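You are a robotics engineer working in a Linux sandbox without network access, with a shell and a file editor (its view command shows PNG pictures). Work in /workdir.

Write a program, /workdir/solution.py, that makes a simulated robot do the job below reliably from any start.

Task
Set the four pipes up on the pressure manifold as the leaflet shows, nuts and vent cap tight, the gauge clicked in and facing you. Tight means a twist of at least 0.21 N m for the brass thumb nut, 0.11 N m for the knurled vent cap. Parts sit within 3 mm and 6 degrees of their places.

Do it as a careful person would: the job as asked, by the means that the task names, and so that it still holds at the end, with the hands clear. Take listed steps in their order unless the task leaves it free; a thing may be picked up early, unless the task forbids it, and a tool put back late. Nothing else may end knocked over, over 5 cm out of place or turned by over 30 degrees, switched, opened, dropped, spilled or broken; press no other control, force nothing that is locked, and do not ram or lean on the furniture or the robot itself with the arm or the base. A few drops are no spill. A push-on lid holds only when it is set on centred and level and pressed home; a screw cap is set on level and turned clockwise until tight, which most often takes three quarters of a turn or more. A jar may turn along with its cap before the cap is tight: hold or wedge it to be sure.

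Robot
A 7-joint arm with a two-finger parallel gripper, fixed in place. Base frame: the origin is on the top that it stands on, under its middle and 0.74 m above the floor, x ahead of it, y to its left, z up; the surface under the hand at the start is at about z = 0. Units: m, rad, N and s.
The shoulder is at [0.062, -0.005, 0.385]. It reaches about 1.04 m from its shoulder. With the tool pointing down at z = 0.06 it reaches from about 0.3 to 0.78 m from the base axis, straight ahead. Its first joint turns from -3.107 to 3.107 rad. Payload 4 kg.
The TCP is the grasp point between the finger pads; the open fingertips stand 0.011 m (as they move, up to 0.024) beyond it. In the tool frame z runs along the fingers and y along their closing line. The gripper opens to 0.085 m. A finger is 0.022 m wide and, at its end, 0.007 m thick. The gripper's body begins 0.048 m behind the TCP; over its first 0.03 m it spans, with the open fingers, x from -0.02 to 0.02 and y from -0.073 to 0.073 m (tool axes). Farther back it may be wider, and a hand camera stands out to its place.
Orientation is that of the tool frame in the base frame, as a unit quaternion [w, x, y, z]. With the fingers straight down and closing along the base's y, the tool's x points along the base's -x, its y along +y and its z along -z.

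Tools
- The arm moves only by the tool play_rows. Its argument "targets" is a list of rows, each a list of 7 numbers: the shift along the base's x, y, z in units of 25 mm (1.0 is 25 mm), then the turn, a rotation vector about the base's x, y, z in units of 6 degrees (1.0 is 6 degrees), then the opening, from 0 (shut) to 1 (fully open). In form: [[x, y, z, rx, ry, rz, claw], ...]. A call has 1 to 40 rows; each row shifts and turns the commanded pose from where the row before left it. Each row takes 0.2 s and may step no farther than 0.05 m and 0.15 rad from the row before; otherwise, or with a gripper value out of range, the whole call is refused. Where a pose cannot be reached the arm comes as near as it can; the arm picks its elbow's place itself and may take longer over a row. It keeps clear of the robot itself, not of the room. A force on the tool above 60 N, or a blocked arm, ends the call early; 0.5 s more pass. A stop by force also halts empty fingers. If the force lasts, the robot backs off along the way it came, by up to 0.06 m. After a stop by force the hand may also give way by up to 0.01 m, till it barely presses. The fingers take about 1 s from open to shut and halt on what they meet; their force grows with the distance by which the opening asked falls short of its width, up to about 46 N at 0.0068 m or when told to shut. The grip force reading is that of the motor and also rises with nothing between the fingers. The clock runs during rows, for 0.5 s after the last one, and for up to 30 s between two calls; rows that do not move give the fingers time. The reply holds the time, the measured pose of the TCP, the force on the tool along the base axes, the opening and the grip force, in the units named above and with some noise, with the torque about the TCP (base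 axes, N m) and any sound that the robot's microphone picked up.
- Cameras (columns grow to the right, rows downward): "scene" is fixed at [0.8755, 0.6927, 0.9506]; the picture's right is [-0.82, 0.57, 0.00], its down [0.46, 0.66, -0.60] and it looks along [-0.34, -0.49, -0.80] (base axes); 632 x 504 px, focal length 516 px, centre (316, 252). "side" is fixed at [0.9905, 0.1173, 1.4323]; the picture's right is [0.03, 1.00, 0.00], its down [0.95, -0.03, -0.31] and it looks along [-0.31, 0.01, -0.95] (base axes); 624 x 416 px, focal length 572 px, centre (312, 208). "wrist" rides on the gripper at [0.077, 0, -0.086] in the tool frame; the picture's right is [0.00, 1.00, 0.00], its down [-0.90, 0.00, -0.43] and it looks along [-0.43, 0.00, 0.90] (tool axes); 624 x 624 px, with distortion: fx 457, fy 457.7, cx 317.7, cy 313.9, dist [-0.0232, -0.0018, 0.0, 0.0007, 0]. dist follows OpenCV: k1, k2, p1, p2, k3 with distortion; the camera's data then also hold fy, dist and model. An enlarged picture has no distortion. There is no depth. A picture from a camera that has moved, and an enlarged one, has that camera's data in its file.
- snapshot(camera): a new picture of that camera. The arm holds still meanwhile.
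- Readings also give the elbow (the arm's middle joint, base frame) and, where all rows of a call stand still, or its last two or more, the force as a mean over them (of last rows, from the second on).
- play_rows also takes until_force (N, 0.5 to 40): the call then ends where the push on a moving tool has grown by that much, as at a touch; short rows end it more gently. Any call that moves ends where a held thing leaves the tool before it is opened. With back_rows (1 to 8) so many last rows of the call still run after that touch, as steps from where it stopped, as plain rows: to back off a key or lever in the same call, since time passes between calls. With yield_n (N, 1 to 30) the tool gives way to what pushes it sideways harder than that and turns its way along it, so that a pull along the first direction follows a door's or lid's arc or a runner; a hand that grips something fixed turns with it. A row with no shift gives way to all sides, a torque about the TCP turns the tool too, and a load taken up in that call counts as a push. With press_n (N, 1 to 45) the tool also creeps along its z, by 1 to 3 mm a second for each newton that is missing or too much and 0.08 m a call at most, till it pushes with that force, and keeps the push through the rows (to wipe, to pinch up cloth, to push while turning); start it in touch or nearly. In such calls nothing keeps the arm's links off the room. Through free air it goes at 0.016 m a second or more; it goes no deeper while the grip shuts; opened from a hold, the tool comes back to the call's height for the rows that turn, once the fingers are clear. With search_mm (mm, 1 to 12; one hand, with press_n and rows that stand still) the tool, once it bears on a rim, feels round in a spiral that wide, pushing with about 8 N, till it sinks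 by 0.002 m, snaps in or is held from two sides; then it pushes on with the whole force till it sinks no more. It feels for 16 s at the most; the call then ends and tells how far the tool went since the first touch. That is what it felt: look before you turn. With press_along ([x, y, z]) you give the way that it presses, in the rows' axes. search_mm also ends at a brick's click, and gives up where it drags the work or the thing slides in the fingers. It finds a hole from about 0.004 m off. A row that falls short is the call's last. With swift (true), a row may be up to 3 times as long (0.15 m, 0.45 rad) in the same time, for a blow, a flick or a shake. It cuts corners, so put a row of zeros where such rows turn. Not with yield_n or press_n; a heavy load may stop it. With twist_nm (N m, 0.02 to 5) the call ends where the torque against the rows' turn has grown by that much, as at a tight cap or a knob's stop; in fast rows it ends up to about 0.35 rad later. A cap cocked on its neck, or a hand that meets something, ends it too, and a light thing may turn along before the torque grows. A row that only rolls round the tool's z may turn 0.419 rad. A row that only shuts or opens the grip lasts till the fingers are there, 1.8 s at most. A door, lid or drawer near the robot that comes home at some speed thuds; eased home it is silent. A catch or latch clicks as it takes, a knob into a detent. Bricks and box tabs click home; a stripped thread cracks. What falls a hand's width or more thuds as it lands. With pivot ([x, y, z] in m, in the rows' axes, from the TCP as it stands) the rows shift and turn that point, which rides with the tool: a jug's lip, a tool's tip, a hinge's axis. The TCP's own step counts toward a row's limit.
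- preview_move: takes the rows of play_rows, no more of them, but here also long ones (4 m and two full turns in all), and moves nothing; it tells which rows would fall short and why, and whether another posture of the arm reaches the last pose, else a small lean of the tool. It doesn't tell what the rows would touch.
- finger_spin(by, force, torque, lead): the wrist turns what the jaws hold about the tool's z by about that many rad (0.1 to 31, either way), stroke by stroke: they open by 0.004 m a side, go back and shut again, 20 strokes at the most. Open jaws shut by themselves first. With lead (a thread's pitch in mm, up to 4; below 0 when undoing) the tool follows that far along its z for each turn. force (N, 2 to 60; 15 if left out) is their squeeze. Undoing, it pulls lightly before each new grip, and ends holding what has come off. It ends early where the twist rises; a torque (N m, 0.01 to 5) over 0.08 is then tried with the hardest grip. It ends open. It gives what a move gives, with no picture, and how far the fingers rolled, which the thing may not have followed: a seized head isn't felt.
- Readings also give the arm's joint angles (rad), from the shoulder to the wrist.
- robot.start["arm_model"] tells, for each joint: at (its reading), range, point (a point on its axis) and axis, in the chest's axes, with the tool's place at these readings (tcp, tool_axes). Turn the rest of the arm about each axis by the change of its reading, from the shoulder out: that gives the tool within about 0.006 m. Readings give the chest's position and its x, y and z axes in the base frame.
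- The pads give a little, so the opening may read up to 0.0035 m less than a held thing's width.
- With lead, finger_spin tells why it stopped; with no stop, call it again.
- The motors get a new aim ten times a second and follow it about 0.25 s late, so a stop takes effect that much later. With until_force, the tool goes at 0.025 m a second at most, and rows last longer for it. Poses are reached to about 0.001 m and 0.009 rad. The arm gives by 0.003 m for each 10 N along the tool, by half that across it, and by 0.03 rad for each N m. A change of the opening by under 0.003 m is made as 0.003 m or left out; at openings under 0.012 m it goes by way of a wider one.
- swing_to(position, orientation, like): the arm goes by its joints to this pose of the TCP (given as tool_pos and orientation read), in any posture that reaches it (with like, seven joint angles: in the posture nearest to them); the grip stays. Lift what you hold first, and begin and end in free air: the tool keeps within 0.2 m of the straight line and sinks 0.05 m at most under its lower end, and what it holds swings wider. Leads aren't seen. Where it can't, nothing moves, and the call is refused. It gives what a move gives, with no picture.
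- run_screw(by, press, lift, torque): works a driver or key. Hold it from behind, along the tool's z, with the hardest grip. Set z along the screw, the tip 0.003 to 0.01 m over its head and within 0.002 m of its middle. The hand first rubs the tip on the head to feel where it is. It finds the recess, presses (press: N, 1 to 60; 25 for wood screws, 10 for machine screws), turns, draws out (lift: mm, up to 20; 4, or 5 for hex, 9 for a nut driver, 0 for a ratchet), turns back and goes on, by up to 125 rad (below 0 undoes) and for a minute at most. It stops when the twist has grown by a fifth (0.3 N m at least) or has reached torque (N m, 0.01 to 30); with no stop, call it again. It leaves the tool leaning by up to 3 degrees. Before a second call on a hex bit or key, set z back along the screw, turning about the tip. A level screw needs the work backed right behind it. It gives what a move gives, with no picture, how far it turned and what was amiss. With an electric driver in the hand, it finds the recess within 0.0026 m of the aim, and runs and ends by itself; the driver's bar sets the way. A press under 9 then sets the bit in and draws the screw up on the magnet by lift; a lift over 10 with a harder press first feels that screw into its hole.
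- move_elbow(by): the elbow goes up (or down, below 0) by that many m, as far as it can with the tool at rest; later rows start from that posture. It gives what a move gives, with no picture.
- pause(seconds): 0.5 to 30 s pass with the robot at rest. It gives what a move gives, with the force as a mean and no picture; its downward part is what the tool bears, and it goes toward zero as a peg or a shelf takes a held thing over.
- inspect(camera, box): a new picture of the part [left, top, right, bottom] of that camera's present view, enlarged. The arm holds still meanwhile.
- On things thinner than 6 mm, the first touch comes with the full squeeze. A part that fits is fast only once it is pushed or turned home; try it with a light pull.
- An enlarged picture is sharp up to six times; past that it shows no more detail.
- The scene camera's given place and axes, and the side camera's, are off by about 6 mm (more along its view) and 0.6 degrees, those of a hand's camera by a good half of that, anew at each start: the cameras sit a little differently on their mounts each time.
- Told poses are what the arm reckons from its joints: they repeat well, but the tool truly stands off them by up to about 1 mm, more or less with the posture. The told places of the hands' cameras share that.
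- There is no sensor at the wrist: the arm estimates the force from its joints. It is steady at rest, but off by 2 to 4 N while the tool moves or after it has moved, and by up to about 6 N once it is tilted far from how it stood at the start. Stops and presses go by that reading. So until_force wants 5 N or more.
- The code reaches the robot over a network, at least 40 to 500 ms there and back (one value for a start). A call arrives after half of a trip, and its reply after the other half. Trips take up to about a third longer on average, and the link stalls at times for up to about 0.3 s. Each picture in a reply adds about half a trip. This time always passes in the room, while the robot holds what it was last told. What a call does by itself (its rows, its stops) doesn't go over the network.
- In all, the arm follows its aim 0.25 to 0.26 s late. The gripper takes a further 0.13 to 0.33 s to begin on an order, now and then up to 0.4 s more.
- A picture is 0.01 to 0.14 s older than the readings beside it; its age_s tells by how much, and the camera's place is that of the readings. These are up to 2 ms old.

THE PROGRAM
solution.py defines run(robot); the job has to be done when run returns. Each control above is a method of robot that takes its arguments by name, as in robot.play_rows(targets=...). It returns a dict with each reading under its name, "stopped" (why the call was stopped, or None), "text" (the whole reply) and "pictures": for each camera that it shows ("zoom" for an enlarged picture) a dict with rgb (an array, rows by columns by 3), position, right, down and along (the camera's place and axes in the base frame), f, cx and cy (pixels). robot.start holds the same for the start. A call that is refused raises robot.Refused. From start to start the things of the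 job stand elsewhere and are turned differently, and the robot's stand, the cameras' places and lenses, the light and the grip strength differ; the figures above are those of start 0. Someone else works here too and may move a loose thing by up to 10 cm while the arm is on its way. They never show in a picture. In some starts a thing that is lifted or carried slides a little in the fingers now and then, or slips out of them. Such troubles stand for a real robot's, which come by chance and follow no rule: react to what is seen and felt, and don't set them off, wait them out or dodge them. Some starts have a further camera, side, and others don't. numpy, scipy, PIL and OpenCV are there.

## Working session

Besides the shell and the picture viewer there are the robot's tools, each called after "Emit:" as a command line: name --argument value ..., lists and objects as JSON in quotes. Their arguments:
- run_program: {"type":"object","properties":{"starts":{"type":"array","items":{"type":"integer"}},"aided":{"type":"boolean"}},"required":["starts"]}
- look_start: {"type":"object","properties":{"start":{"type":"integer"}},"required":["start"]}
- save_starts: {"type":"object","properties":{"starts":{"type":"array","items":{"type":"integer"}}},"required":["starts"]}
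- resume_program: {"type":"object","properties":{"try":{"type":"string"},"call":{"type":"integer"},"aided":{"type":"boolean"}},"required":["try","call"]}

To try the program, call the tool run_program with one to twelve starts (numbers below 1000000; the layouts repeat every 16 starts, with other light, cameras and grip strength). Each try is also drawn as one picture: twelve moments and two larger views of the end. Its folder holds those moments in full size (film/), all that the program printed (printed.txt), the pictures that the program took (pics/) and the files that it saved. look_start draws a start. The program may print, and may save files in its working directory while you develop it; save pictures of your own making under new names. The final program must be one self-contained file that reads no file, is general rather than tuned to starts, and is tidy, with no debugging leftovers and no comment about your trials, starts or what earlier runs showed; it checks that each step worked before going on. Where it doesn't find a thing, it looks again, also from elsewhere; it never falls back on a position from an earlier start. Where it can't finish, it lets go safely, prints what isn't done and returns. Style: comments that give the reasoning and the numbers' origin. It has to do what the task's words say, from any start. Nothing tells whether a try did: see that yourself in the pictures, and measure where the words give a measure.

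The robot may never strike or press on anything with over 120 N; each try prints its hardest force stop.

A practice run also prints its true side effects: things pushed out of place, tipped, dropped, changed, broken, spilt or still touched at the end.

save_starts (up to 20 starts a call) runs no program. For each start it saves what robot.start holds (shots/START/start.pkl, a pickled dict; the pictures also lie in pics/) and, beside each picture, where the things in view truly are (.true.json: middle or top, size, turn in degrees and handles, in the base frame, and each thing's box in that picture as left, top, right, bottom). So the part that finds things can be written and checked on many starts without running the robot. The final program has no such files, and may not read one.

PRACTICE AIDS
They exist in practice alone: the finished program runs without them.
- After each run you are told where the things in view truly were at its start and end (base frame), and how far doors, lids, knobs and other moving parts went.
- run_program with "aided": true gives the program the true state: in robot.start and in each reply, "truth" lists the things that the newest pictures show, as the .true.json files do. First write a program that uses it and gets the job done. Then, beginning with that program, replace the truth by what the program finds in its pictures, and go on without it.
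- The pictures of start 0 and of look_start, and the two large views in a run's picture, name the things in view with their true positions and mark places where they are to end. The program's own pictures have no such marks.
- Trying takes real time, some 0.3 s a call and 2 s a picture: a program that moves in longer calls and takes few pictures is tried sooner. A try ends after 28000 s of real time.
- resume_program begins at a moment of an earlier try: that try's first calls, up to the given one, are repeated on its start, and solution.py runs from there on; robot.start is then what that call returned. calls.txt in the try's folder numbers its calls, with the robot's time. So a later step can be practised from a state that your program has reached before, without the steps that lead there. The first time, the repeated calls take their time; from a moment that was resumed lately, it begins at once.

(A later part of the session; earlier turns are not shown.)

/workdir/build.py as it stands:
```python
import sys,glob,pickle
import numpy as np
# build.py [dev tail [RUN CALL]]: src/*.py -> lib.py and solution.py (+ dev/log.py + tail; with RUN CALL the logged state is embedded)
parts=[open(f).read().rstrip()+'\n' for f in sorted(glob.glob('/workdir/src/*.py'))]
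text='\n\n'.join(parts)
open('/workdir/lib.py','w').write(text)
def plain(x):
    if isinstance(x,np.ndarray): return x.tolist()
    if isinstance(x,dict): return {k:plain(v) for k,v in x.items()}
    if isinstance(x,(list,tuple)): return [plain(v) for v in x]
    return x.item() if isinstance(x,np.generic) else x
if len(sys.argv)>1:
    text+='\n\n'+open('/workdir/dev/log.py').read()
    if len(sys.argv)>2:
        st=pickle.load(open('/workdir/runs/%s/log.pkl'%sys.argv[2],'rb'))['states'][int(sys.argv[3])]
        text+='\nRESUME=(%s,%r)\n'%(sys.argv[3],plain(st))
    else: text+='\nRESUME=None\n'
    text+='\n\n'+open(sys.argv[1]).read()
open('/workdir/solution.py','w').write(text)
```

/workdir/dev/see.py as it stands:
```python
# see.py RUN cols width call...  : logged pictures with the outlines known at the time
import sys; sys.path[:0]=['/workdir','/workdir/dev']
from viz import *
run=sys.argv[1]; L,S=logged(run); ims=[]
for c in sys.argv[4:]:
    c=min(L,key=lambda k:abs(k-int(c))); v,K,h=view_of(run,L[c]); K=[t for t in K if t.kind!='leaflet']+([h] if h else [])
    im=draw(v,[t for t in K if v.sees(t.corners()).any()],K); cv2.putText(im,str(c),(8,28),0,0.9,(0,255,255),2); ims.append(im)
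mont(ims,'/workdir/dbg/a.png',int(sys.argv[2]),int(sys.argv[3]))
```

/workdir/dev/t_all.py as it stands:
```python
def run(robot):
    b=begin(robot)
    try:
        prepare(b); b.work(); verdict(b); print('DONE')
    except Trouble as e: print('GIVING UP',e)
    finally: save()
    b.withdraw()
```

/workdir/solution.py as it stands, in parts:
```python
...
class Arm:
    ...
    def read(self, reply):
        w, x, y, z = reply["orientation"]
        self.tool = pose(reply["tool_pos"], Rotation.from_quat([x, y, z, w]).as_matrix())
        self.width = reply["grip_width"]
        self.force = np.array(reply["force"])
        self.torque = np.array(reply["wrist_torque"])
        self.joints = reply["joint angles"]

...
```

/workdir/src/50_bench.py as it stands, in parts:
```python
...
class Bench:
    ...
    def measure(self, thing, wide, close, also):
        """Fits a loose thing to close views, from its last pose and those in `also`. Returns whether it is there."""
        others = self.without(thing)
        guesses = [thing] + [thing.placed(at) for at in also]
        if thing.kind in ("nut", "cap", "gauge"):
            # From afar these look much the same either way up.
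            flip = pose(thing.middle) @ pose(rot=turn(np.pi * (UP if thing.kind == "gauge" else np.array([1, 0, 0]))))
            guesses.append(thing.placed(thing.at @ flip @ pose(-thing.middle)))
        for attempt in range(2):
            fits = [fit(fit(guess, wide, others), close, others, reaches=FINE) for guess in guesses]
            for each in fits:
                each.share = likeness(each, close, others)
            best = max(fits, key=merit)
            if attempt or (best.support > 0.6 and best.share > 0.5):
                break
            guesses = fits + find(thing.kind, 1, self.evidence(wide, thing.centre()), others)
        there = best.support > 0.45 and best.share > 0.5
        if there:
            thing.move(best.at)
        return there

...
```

Emit:
run_program --starts '[9,10,4,0,7,1,3,25]' --aided true

```text
start 9: the program ran to its end; ended at 356 s after 248 calls; force stops 0; side effects: none; picture: runs/040_start9/film.png
truly, at the start (base frame, m): pressure manifold middle [0.511, -0.025, 0.077], turned 96.0 degrees; flat gasket middle [0.605, -0.285, 0.022], turned 90.0 degrees; blue test pipe middle [0.641, -0.396, 0.053], turned -123.0 degrees; brass stopper middle [0.629, -0.143, 0.02], turned 18.0 degrees; flat gasket middle [0.535, -0.285, 0.022], turned 90.0 degrees; green test pipe middle [0.48, -0.53, 0.045], turned -34.0 degrees; brass stopper middle [0.524, -0.368, 0.028], turned -33.0 degrees; flat gasket middle [0.465, -0.285, 0.022], turned 90.0 degrees; black test pipe middle [0.679, -0.3, 0.045], turned -176.0 degrees; brass stopper middle [0.454, -0.366, 0.028], turned 58.0 degrees; flat gasket middle [0.395, -0.285, 0.022], turned 90.0 degrees; yellow test pipe middle [0.355, -0.543, 0.045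], turned 180.0 degrees; brass stopper middle [0.304, -0.392, 0.02], turned 136.0 degrees; clamp yoke middle [0.495, 0.199, 0.025], turned 178.0 degrees; brass thumb nut middle [0.492, 0.36, 0.016], turned -60.0 degrees; brass thumb nut middle [0.53, 0.255, 0.016], turned 51.0 degrees
truly, at the end (base frame, m): pressure manifold middle [0.511, -0.025, 0.077], turned 96.0 degrees; flat gasket middle [0.594, -0.316, 0.016], turned 73.0 degrees; blue test pipe middle [0.642, -0.4, 0.053], turned -123.0 degrees; brass stopper middle [0.629, -0.143, 0.02], turned 18.0 degrees; flat gasket middle [0.542, -0.318, 0.016], turned 70.0 degrees; green test pipe middle [0.48, -0.53, 0.045], turned -34.0 degrees; brass stopper middle [0.525, -0.372, 0.028], turned -33.0 degrees; flat gasket middle [0.496, -0.292, 0.016], turned 56.0 degrees; black test pipe middle [0.679, -0.3, 0.045], turned -176.0 degrees; brass stopper middle [0.455, -0.369, 0.028], turned 58.0 degrees; flat gasket middle [0.398, -0.317, 0.016], turned 118.0 degrees; yellow test pipe middle [0.355, -0.543, 0.045], turned 180.0 degrees; brass stopper middle [0.304, -0.392, 0.02], turned 136.0 degrees; clamp yoke middle [0.495, 0.199, 0.025], turned 178.0 degrees; brass thumb nut middle [0.492, 0.36, 0.016], turned -60.0 degrees; brass thumb nut middle [0.53, 0.255, 0.016], turned 51.0 degrees

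start 10: the program ran to its end; ended at 398 s after 261 calls; force stops 0; side effects: none; picture: runs/040_start10/film.png
truly, at the start (base frame, m): pressure manifold middle [0.504, 0.065, 0.077], turned 94.0 degrees; flat gasket middle [0.605, -0.185, 0.022], turned 90.0 degrees; blue test pipe middle [0.357, -0.431, 0.045], turned 136.0 degrees; brass stopper middle [0.6, -0.465, 0.02], turned 165.0 degrees; flat gasket middle [0.535, -0.185, 0.022], turned 90.0 degrees; green test pipe middle [0.513, -0.41, 0.045], turned -93.0 degrees; brass stopper middle [0.535, -0.26, 0.028], turned 90.0 degrees; flat gasket middle [0.465, -0.185, 0.022], turned 90.0 degrees; black test pipe middle [0.423, -0.338, 0.053], turned 120.0 degrees; brass stopper middle [0.442, -0.248, 0.028], turned 110.0 degrees; flat gasket middle [0.395, -0.185, 0.022], turned 90.0 degrees; yellow test pipe middle [0.608, -0.057, 0.045], turned 125.0 degrees; brass stopper middle [0.687, -0.329, 0.02], turned 109.0 degrees; clamp yoke middle [0.53, 0.315, 0.025], turned -168.0 degrees; brass thumb nut middle [0.632, 0.033, 0.008], turned -169.0 degrees; brass thumb nut middle [0.549, 0.416, 0.016], turned 102.0 degrees
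truly, at the end (base frame, m): pressure manifold middle [0.504, 0.065, 0.077], turned 94.0 degrees; flat gasket middle [0.612, -0.215, 0.016], turned 81.0 degrees; blue test pipe middle [0.357, -0.431, 0.045], turned 136.0 degrees; brass stopper middle [0.6, -0.465, 0.02], turned 165.0 degrees; flat gasket middle [0.567, -0.181, 0.017], turned 72.0 degrees; green test pipe middle [0.513, -0.41, 0.045], turned -93.0 degrees; brass stopper middle [0.537, -0.261, 0.028], turned 89.0 degrees; flat gasket middle [0.458, -0.212, 0.016], turned 48.0 degrees; black test pipe middle [0.425, -0.338, 0.053], turned 120.0 degrees; brass stopper middle [0.509, -0.297, 0.028], turned 109.0 degrees; flat gasket middle [0.428, -0.187, 0.016], turned 58.0 degrees; yellow test pipe middle [0.608, -0.057, 0.045], turned 125.0 degrees; brass stopper middle [0.687, -0.329, 0.02], turned 109.0 degrees; clamp yoke middle [0.53, 0.315, 0.025], turned -168.0 degrees; brass thumb nut middle [0.632, 0.033, 0.008], turned -169.0 degrees; brass thumb nut middle [0.549, 0.416, 0.016], turned 102.0 degrees

start 4: the program ran to its end; ended at 454 s after 334 calls; force stops 0; side effects: none; picture: runs/040_start4/film.png
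truly, at the start (base frame, m): pressure manifold middle [0.525, 0.227, 0.077], turned 87.0 degrees; flat gasket middle [0.605, -0.035, 0.022], turned 90.0 degrees; blue test pipe middle [0.358, -0.212, 0.053], turned 87.0 degrees; brass stopper middle [0.653, 0.18, 0.02], turned -59.0 degrees; flat gasket middle [0.535, -0.035, 0.022], turned 90.0 degrees; green test pipe middle [0.57, 0.042, 0.045], turned 158.0 degrees; brass stopper middle [0.516, -0.095, 0.028], turned -117.0 degrees; flat gasket middle [0.465, -0.035, 0.022], turned 90.0 degrees; black test pipe middle [0.56, -0.288, 0.045], turned -92.0 degrees; brass stopper middle [0.453, -0.158, 0.028], turned 109.0 degrees; flat gasket middle [0.395, -0.035, 0.022], turned 90.0 degrees; yellow test pipe middle [0.304, -0.23, 0.045], turned -174.0 degrees; brass stopper middle [0.41, -0.274, 0.016], turned -26.0 degrees; clamp yoke middle [0.5, 0.445, 0.025], turned 180.0 degrees; brass thumb nut middle [0.335, 0.534, 0.008], turned -131.0 degrees; brass thumb nut middle [0.54, 0.497, 0.016], turned -72.0 degrees
truly, at the end (base frame, m): pressure manifold middle [0.525, 0.227, 0.077], turned 87.0 degrees; flat gasket middle [0.61, -0.07, 0.017], turned 59.0 degrees; blue test pipe middle [0.358, -0.216, 0.053], turned 86.0 degrees; brass stopper middle [0.653, 0.18, 0.02], turned -59.0 degrees; flat gasket middle [0.568, -0.045, 0.016], turned 105.0 degrees; green test pipe middle [0.57, 0.042, 0.045], turned 158.0 degrees; brass stopper middle [0.519, -0.1, 0.028], turned -118.0 degrees; flat gasket middle [0.456, -0.066, 0.016], turned 41.0 degrees; black test pipe middle [0.56, -0.288, 0.045], turned -92.0 degrees; brass stopper middle [0.455, -0.162, 0.028], turned 108.0 degrees; flat gasket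 middle [0.405, -0.067, 0.016], turned 91.0 degrees; yellow test pipe middle [0.304, -0.23, 0.045], turned -174.0 degrees; brass stopper middle [0.41, -0.274, 0.016], turned -26.0 degrees; clamp yoke middle [0.5, 0.445, 0.025], turned 180.0 degrees; brass thumb nut middle [0.335, 0.534, 0.008], turned -131.0 degrees; brass thumb nut middle [0.54, 0.497, 0.016], turned -72.0 degrees

start 0: the program ran to its end; ended at 414 s after 274 calls; force stops 0; side effects: none; picture: runs/040_start0/film.png
truly, at the start (base frame, m): pressure manifold middle [0.507, 0.24, 0.077], turned 90.0 degrees; flat gasket middle [0.605, 0.015, 0.022], turned 90.0 degrees; blue test pipe middle [0.41, -0.096, 0.053], turned 16.0 degrees; brass stopper middle [0.648, -0.236, 0.02], turned 160.0 degrees; flat gasket middle [0.535, 0.015, 0.022], turned 90.0 degrees; green test pipe middle [0.429, -0.226, 0.045], turned 55.0 degrees; brass stopper middle [0.535, -0.06, 0.028], turned 90.0 degrees; flat gasket middle [0.465, 0.015, 0.022], turned 90.0 degrees; black test pipe middle [0.514, -0.256, 0.045], turned 76.0 degrees; brass stopper middle [0.473, -0.11, 0.028], turned 39.0 degrees; flat gasket middle [0.395, 0.015, 0.022], turned 90.0 degrees; yellow test pipe middle [0.289, -0.096, 0.015], turned 92.0 degrees; brass stopper middle [0.616, 0.118, 0.02], turned -135.0 degrees; clamp yoke middle [0.526, 0.494, 0.025], turned -178.0 degrees; brass thumb nut middle [0.534, 0.412, 0.008], turned -18.0 degrees; brass thumb nut middle [0.53, 0.545, 0.016], turned -176.0 degrees
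truly, at the end (base frame, m): pressure manifold middle [0.507, 0.24, 0.077], turned 90.0 degrees; flat gasket middle [0.6, -0.023, 0.016], turned 68.0 degrees; blue test pipe middle [0.413, -0.102, 0.053], turned 14.0 degrees; brass stopper middle [0.648, -0.236, 0.02], turned 160.0 degrees; flat gasket middle [0.537, -0.024, 0.016], turned 115.0 degrees; green test pipe middle [0.429, -0.226, 0.045], turned 55.0 degrees; brass stopper middle [0.539, -0.069, 0.028], turned 89.0 degrees; flat gasket middle [0.478, -0.021, 0.016], turned 87.0 degrees; black test pipe middle [0.514, -0.256, 0.045], turned 76.0 degrees; brass stopper middle [0.476, -0.117, 0.028], turned 38.0 degrees; flat gasket middle [0.43, 0.005, 0.016], turned 124.0 degrees; yellow test pipe middle [0.289, -0.096, 0.015], turned 92.0 degrees; brass stopper middle [0.616, 0.118, 0.02], turned -135.0 degrees; clamp yoke middle [0.526, 0.494, 0.025], turned -178.0 degrees; brass thumb nut middle [0.534, 0.412, 0.008], turned -18.0 degrees; brass thumb nut middle [0.53, 0.545, 0.016], turned -176.0 degrees

start 7: the program ran to its end; ended at 356 s after 244 calls; force stops 0; side effects: none; picture: runs/040_start7/film.png
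truly, at the start (base frame, m): pressure manifold middle [0.49, 0.05, 0.077], turned 90.0 degrees; flat gasket middle [0.605, -0.185, 0.022], turned 90.0 degrees; blue test pipe middle [0.674, -0.368, 0.045], turned -54.0 degrees; brass stopper middle [0.501, -0.405, 0.019], turned 178.0 degrees; flat gasket middle [0.535, -0.185, 0.022], turned 90.0 degrees; green test pipe middle [0.509, -0.12, 0.045], turned -107.0 degrees; brass stopper middle [0.535, -0.26, 0.028], turned 90.0 degrees; flat gasket middle [0.465, -0.185, 0.022], turned 90.0 degrees; black test pipe middle [0.642, 0.085, 0.045], turned 120.0 degrees; brass stopper middle [0.463, -0.276, 0.028], turned 169.0 degrees; flat gasket middle [0.395, -0.185, 0.022], turned 90.0 degrees; yellow test pipe middle [0.619, -0.069, 0.045], turned -89.0 degrees; brass stopper middle [0.445, -0.449, 0.02], turned -108.0 degrees; clamp yoke middle [0.528, 0.302, 0.025], turned -176.0 degrees; brass thumb nut middle [0.633, 0.369, 0.016], turned -137.0 degrees; brass thumb nut middle [0.521, 0.364, 0.016], turned -117.0 degrees
truly, at the end (base frame, m): pressure manifold middle [0.49, 0.05, 0.077], turned 90.0 degrees; flat gasket middle [0.591, -0.215, 0.016], turned 72.0 degrees; blue test pipe middle [0.674, -0.368, 0.045], turned -54.0 degrees; brass stopper middle [0.501, -0.405, 0.019], turned 178.0 degrees; flat gasket middle [0.503, -0.184, 0.017], turned 49.0 degrees; green test pipe middle [0.509, -0.12, 0.045], turned -107.0 degrees; brass stopper middle [0.533, -0.264, 0.028], turned 91.0 degrees; flat gasket middle [0.457, -0.218, 0.016], turned 109.0 degrees; black test pipe middle [0.642, 0.085, 0.045], turned 120.0 degrees; brass stopper middle [0.461, -0.28, 0.028], turned 169.0 degrees;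 flat gasket middle [0.382, -0.218, 0.016], turned 76.0 degrees; yellow test pipe middle [0.619, -0.069, 0.045], turned -89.0 degrees; brass stopper middle [0.445, -0.449, 0.02], turned -108.0 degrees; clamp yoke middle [0.528, 0.302, 0.025], turned -176.0 degrees; brass thumb nut middle [0.633, 0.369, 0.016], turned -137.0 degrees; brass thumb nut middle [0.521, 0.364, 0.016], turned -117.0 degrees

start 1: the program ran to its end; ended at 381 s after 243 calls; force stops 0; side effects: none; picture: runs/040_start1/film.png
truly, at the start (base frame, m): pressure manifold middle [0.511, 0.041, 0.077], turned 88.0 degrees; flat gasket middle [0.605, -0.185, 0.022], turned 90.0 degrees; blue test pipe middle [0.625, -0.437, 0.045], turned 78.0 degrees; brass stopper middle [0.453, -0.371, 0.028], turned 86.0 degrees; flat gasket middle [0.535, -0.185, 0.022], turned 90.0 degrees; green test pipe middle [0.672, -0.322, 0.045], turned 95.0 degrees; brass stopper middle [0.535, -0.26, 0.028], turned 90.0 degrees; flat gasket middle [0.465, -0.185, 0.022], turned 90.0 degrees; black test pipe middle [0.411, -0.249, 0.053], turned -177.0 degrees; brass stopper middle [0.465, -0.26, 0.028], turned 90.0 degrees; flat gasket middle [0.395, -0.185, 0.022], turned 90.0 degrees; yellow test pipe middle [0.507, -0.33, 0.053], turned 113.0 degrees; brass stopper middle [0.489, -0.427, 0.02], turned 70.0 degrees; clamp yoke middle [0.5, 0.295, 0.025], turned 180.0 degrees; brass thumb nut middle [0.619, 0.1, 0.008], turned -43.0 degrees; brass thumb nut middle [0.506, 0.352, 0.016], turned -33.0 degrees
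truly, at the end (base frame, m): pressure manifold middle [0.511, 0.041, 0.077], turned 88.0 degrees; flat gasket middle [0.615, -0.214, 0.016], turned 92.0 degrees; blue test pipe middle [0.625, -0.437, 0.045], turned 78.0 degrees; brass stopper middle [0.454, -0.37, 0.028], turned 85.0 degrees; flat gasket middle [0.567, -0.187, 0.016], turned 64.0 degrees; green test pipe middle [0.672, -0.322, 0.045], turned 95.0 degrees; brass stopper middle [0.537, -0.26, 0.028], turned 89.0 degrees; flat gasket middle [0.473, -0.213, 0.016], turned 70.0 degrees; black test pipe middle [0.413, -0.248, 0.053], turned -177.0 degrees; brass stopper middle [0.467, -0.259, 0.028], turned 89.0 degrees; flat gasket middle [0.427, -0.178, 0.016], turned 77.0 degrees; yellow test pipe middle [0.508, -0.33, 0.053], turned 113.0 degrees; brass stopper middle [0.489, -0.427, 0.02], turned 70.0 degrees; clamp yoke middle [0.5, 0.295, 0.025], turned 180.0 degrees; brass thumb nut middle [0.619, 0.1, 0.008], turned -43.0 degrees; brass thumb nut middle [0.506, 0.352, 0.016], turned -33.0 degrees

start 3: the program ran to its end; ended at 445 s after 252 calls; force stops 0; side effects: none; picture: runs/040_start3/film.png
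truly, at the start (base frame, m): pressure manifold middle [0.53, 0.113, 0.077], turned 137.0 degrees; flat gasket middle [0.771, 0.014, 0.022], turned 135.0 degrees; blue test pipe middle [0.958, -0.115, 0.045], turned -52.0 degrees; brass stopper middle [0.695, -0.356, 0.02], turned -4.0 degrees; flat gasket middle [0.721, -0.035, 0.022], turned 135.0 degrees; green test pipe middle [0.932, -0.169, 0.045], turned -9.0 degrees; brass stopper middle [0.774, -0.088, 0.028], turned 135.0 degrees; flat gasket middle [0.672, -0.085, 0.022], turned 135.0 degrees; black test pipe middle [0.721, 0.089, 0.045], turned -149.0 degrees; brass stopper middle [0.725, -0.138, 0.028], turned 135.0 degrees; flat gasket middle [0.622, -0.134, 0.022], turned 135.0 degrees; yellow test pipe middle [0.797, -0.343, 0.045], turned -37.0 degrees; brass stopper middle [0.623, 0.151, 0.02], turned 46.0 degrees; clamp yoke middle [0.358, 0.288, 0.025], turned -133.0 degrees; brass thumb nut middle [0.375, 0.482, 0.012], turned 68.0 degrees; brass thumb nut middle [0.3, 0.398, 0.016], turned 175.0 degrees
truly, at the end (base frame, m): pressure manifold middle [0.53, 0.113, 0.077], turned 137.0 degrees; flat gasket middle [0.797, -0.001, 0.017], turned -159.0 degrees; blue test pipe middle [0.958, -0.115, 0.045], turned -52.0 degrees; brass stopper middle [0.695, -0.356, 0.02], turned -4.0 degrees; flat gasket middle [0.747, -0.054, 0.016], turned 116.0 degrees; green test pipe middle [0.932, -0.169, 0.045], turned -9.0 degrees; brass stopper middle [0.777, -0.09, 0.028], turned 135.0 degrees; flat gasket middle [0.69, -0.062, 0.016], turned 118.0 degrees; black test pipe middle [0.721, 0.089, 0.045], turned -149.0 degrees; brass stopper middle [0.727, -0.139, 0.028], turned 135.0 degrees;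 flat gasket middle [0.62, -0.165, 0.016], turned 84.0 degrees; yellow test pipe middle [0.797, -0.343, 0.045], turned -37.0 degrees; brass stopper middle [0.623, 0.151, 0.02], turned 46.0 degrees; clamp yoke middle [0.358, 0.288, 0.025], turned -133.0 degrees; brass thumb nut middle [0.375, 0.482, 0.012], turned 68.0 degrees; brass thumb nut middle [0.3, 0.398, 0.016], turned 175.0 degrees

start 25: the program ran to its end; ended at 375 s after 258 calls; force stops 0; side effects: none; picture: runs/040_start25/film.png
truly, at the start (base frame, m): pressure manifold middle [0.511, -0.025, 0.077], turned 96.0 degrees; flat gasket middle [0.605, -0.285, 0.022], turned 90.0 degrees; blue test pipe middle [0.641, -0.396, 0.053], turned -123.0 degrees; brass stopper middle [0.629, -0.143, 0.02], turned 18.0 degrees; flat gasket middle [0.535, -0.285, 0.022], turned 90.0 degrees; green test pipe middle [0.481, -0.53, 0.045], turned -34.0 degrees; brass stopper middle [0.524, -0.368, 0.028], turned -32.0 degrees; flat gasket middle [0.465, -0.285, 0.022], turned 90.0 degrees; black test pipe middle [0.679, -0.3, 0.045], turned -176.0 degrees; brass stopper middle [0.454, -0.366, 0.028], turned 58.0 degrees; flat gasket middle [0.395, -0.285, 0.022], turned 90.0 degrees; yellow test pipe middle [0.355, -0.543, 0.045], turned 180.0 degrees; brass stopper middle [0.304, -0.392, 0.02], turned 136.0 degrees; clamp yoke middle [0.495, 0.199, 0.025], turned 178.0 degrees; brass thumb nut middle [0.492, 0.36, 0.016], turned -60.0 degrees; brass thumb nut middle [0.53, 0.255, 0.016], turned 51.0 degrees
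truly, at the end (base frame, m): pressure manifold middle [0.511, -0.025, 0.077], turned 96.0 degrees; flat gasket middle [0.596, -0.316, 0.016], turned 73.0 degrees; blue test pipe middle [0.643, -0.4, 0.053], turned -123.0 degrees; brass stopper middle [0.629, -0.143, 0.02], turned 18.0 degrees; flat gasket middle [0.567, -0.288, 0.016], turned 65.0 degrees; green test pipe middle [0.481, -0.53, 0.045], turned -34.0 degrees; brass stopper middle [0.526, -0.372, 0.028], turned -33.0 degrees; flat gasket middle [0.497, -0.289, 0.016], turned 107.0 degrees; black test pipe middle [0.679, -0.3, 0.045], turned -176.0 degrees; brass stopper middle [0.456, -0.37, 0.028], turned 58.0 degrees; flat gasket middle [0.408, -0.316, 0.016], turned 133.0 degrees; yellow test pipe middle [0.355, -0.543, 0.045], turned 180.0 degrees; brass stopper middle [0.304, -0.392, 0.02], turned 136.0 degrees; clamp yoke middle [0.495, 0.199, 0.025], turned 178.0 degrees; brass thumb nut middle [0.492, 0.36, 0.016], turned -60.0 degrees; brass thumb nut middle [0.53, 0.255, 0.016], turned 51.0 degrees
```

```bash
cd /workdir; for d in runs/040_start*; do echo $d $(grep -E "FLICK|GIVING" $d/dev.txt | sed 's/.*FLICK shift/|/'); done
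```

```text
runs/040_start0 | 1 tilt 22 z 16 | 1 tilt 22 z 16 | 6 tilt 0 z 22 | 1 tilt 21 z 16 | 2 tilt 22 z 16
runs/040_start1 | 2 tilt 22 z 16 | 1 tilt 21 z 16 | 1 tilt 22 z 16 | 1 tilt 22 z 16
runs/040_start10 | 1 tilt 22 z 16 | 82 tilt 22 z 16 | 1 tilt 24 z 17 | 1 tilt 22 z 16
runs/040_start25 | 2 tilt 22 z 16 | 3 tilt 22 z 16 | 1 tilt 22 z 16 | 1 tilt 22 z 16
runs/040_start3 | 2 tilt 22 z 16 | 1 tilt 21 z 16 | 1 tilt 21 z 16 | 1 tilt 25 z 17
runs/040_start4 | 1 tilt 22 z 16 | 2 tilt 22 z 16 | 3 tilt 22 z 17 | 2 tilt 22 z 17
runs/040_start7 | 1 tilt 23 z 17 | 2 tilt 21 z 16 | 1 tilt 23 z 17 | 1 tilt 22 z 16
runs/040_start9 | 4 tilt 23 z 17 | 2 tilt 22 z 16 | 2 tilt 24 z 17 | 1 tilt 22 z 16
```

```bash
cd /workdir; grep -n -E "stopper" runs/038_start1/dev.txt | cut -c1-150 | sed -n 1,22p; python dev/see.py 038_start1 4 400 334 337 341 345 559 560 563 564
```

```text
29:[257 394s]   TRUTH new place brass stopper [539.0, -266.0, 28.0] tilt 0
34:[272 413s]   TRUTH new place brass stopper [569.0, -313.0, 28.0] tilt 0
45:[345 532s] FIND NEAR True stopper [572.0, -311.9, 23.2] tilt 149.4 err [2.0, 1.1, -4.8] tilt 0
85:[531 814s] examined stopper [469.1, -263.3, 26.6] tilt 0.4 err [0.1, 0.7, -1.4] tilt 0
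86:[531 814s]   plan stopper lean 0 gap 7.0 > lean 0 goal
87:[541 831s]   in hand stopper w 35.6 moved [0.1, -0.2, -0.3] [0.1, -0.1, -0.0] sup 0.92
88:[545 839s]   in hand stopper w 35.6 moved [-0.1, 0.4, -0.4] [-0.1, -0.2, -0.0] sup 0.85
91:[556 854s]   confirm stopper aside 0.5 over -0.3 turned 0.3 sup 0.91 err [-0.5, 0.3, -1.3] tilt 0
92:[556 854s] == stopper on port 1 (real 1345 cpu 84 rss 337)
93:[564 863s] examined stopper [569.5, -311.9, 24.6] tilt 178.4 err [0.5, 0.1, -3.4] tilt 0
94:[564 863s]   plan stopper None
95:[564 863s] >> stopper on port 2: there is no room to grip the stopper; trying again.
98:[572 880s] reviewed; undone ['stopper on port 2']
99:[582 893s] examined stopper [569.4, -311.8, 27.0] tilt 0.4 err [0.4, 0.2, -1.0] tilt 0
100:[582 893s]   plan stopper lean 0 gap 7.0 > lean 0 goal
101:[592 908s]   in hand stopper w 35.6 moved [0.1, -0.4, 0.1] [0.2, -0.1, 0.0] sup 0.90
102:[597 918s]   in hand stopper w 35.6 moved [1.1, -0.1, -0.5] [0.1, -0.1, 0.0] sup 0.84
105:[604 928s]   confirm stopper aside 0.3 over -0.0 turned 0.4 sup 0.87 err [0.2, 0.9, -0.1] tilt 0
106:[604 928s] == stopper on port 2 (real 1454 cpu 92 rss 337)
107:[613 939s] examined stopper [454.3, -374.1, 26.9] tilt 0.3 err [0.3, -0.1, -1.1] tilt 0
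108:[613 939s]   plan stopper lean 0 gap 7.0 > lean 0 goal
109:[626 957s]   in hand stopper w 35.2 moved [0.1, 0.2, -0.4] [0.1, -0.1, -0.0] sup 0.86
```

View /workdir/dbg/a.png

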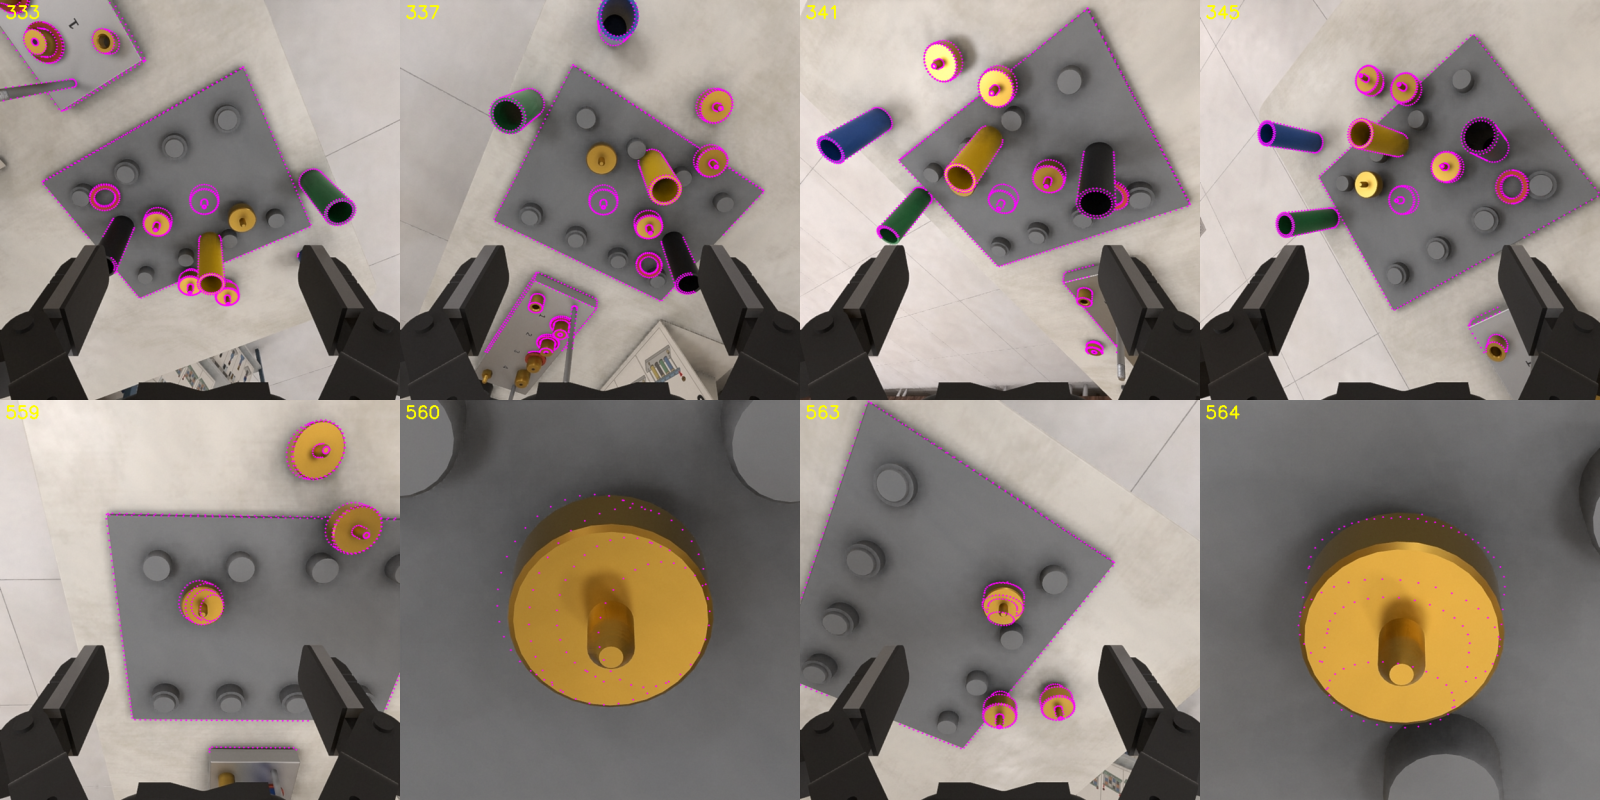

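```bash
cd /workdir; sed -i 's/if thing.kind in ("nut", "cap", "gauge"):$/if thing.kind in ("stopper", "nut", "cap", "gauge"):/' src/50_bench.py; grep -n '"stopper", "nut", "cap", "gauge"' src/*.py; python build.py dev/t_all.py; python -c "import ast;ast.parse(open('solution.py').read())"; grep -n "Thread\|\.twist\|\.pitch" src/*.py
```

```text
src/50_bench.py:266:        if thing.kind in ("stopper", "nut", "cap", "gauge"):
src/67_thread.py:2:# Threads
src/70_job.py:227:    # -- Threads ----------------------------------------------------------------
```

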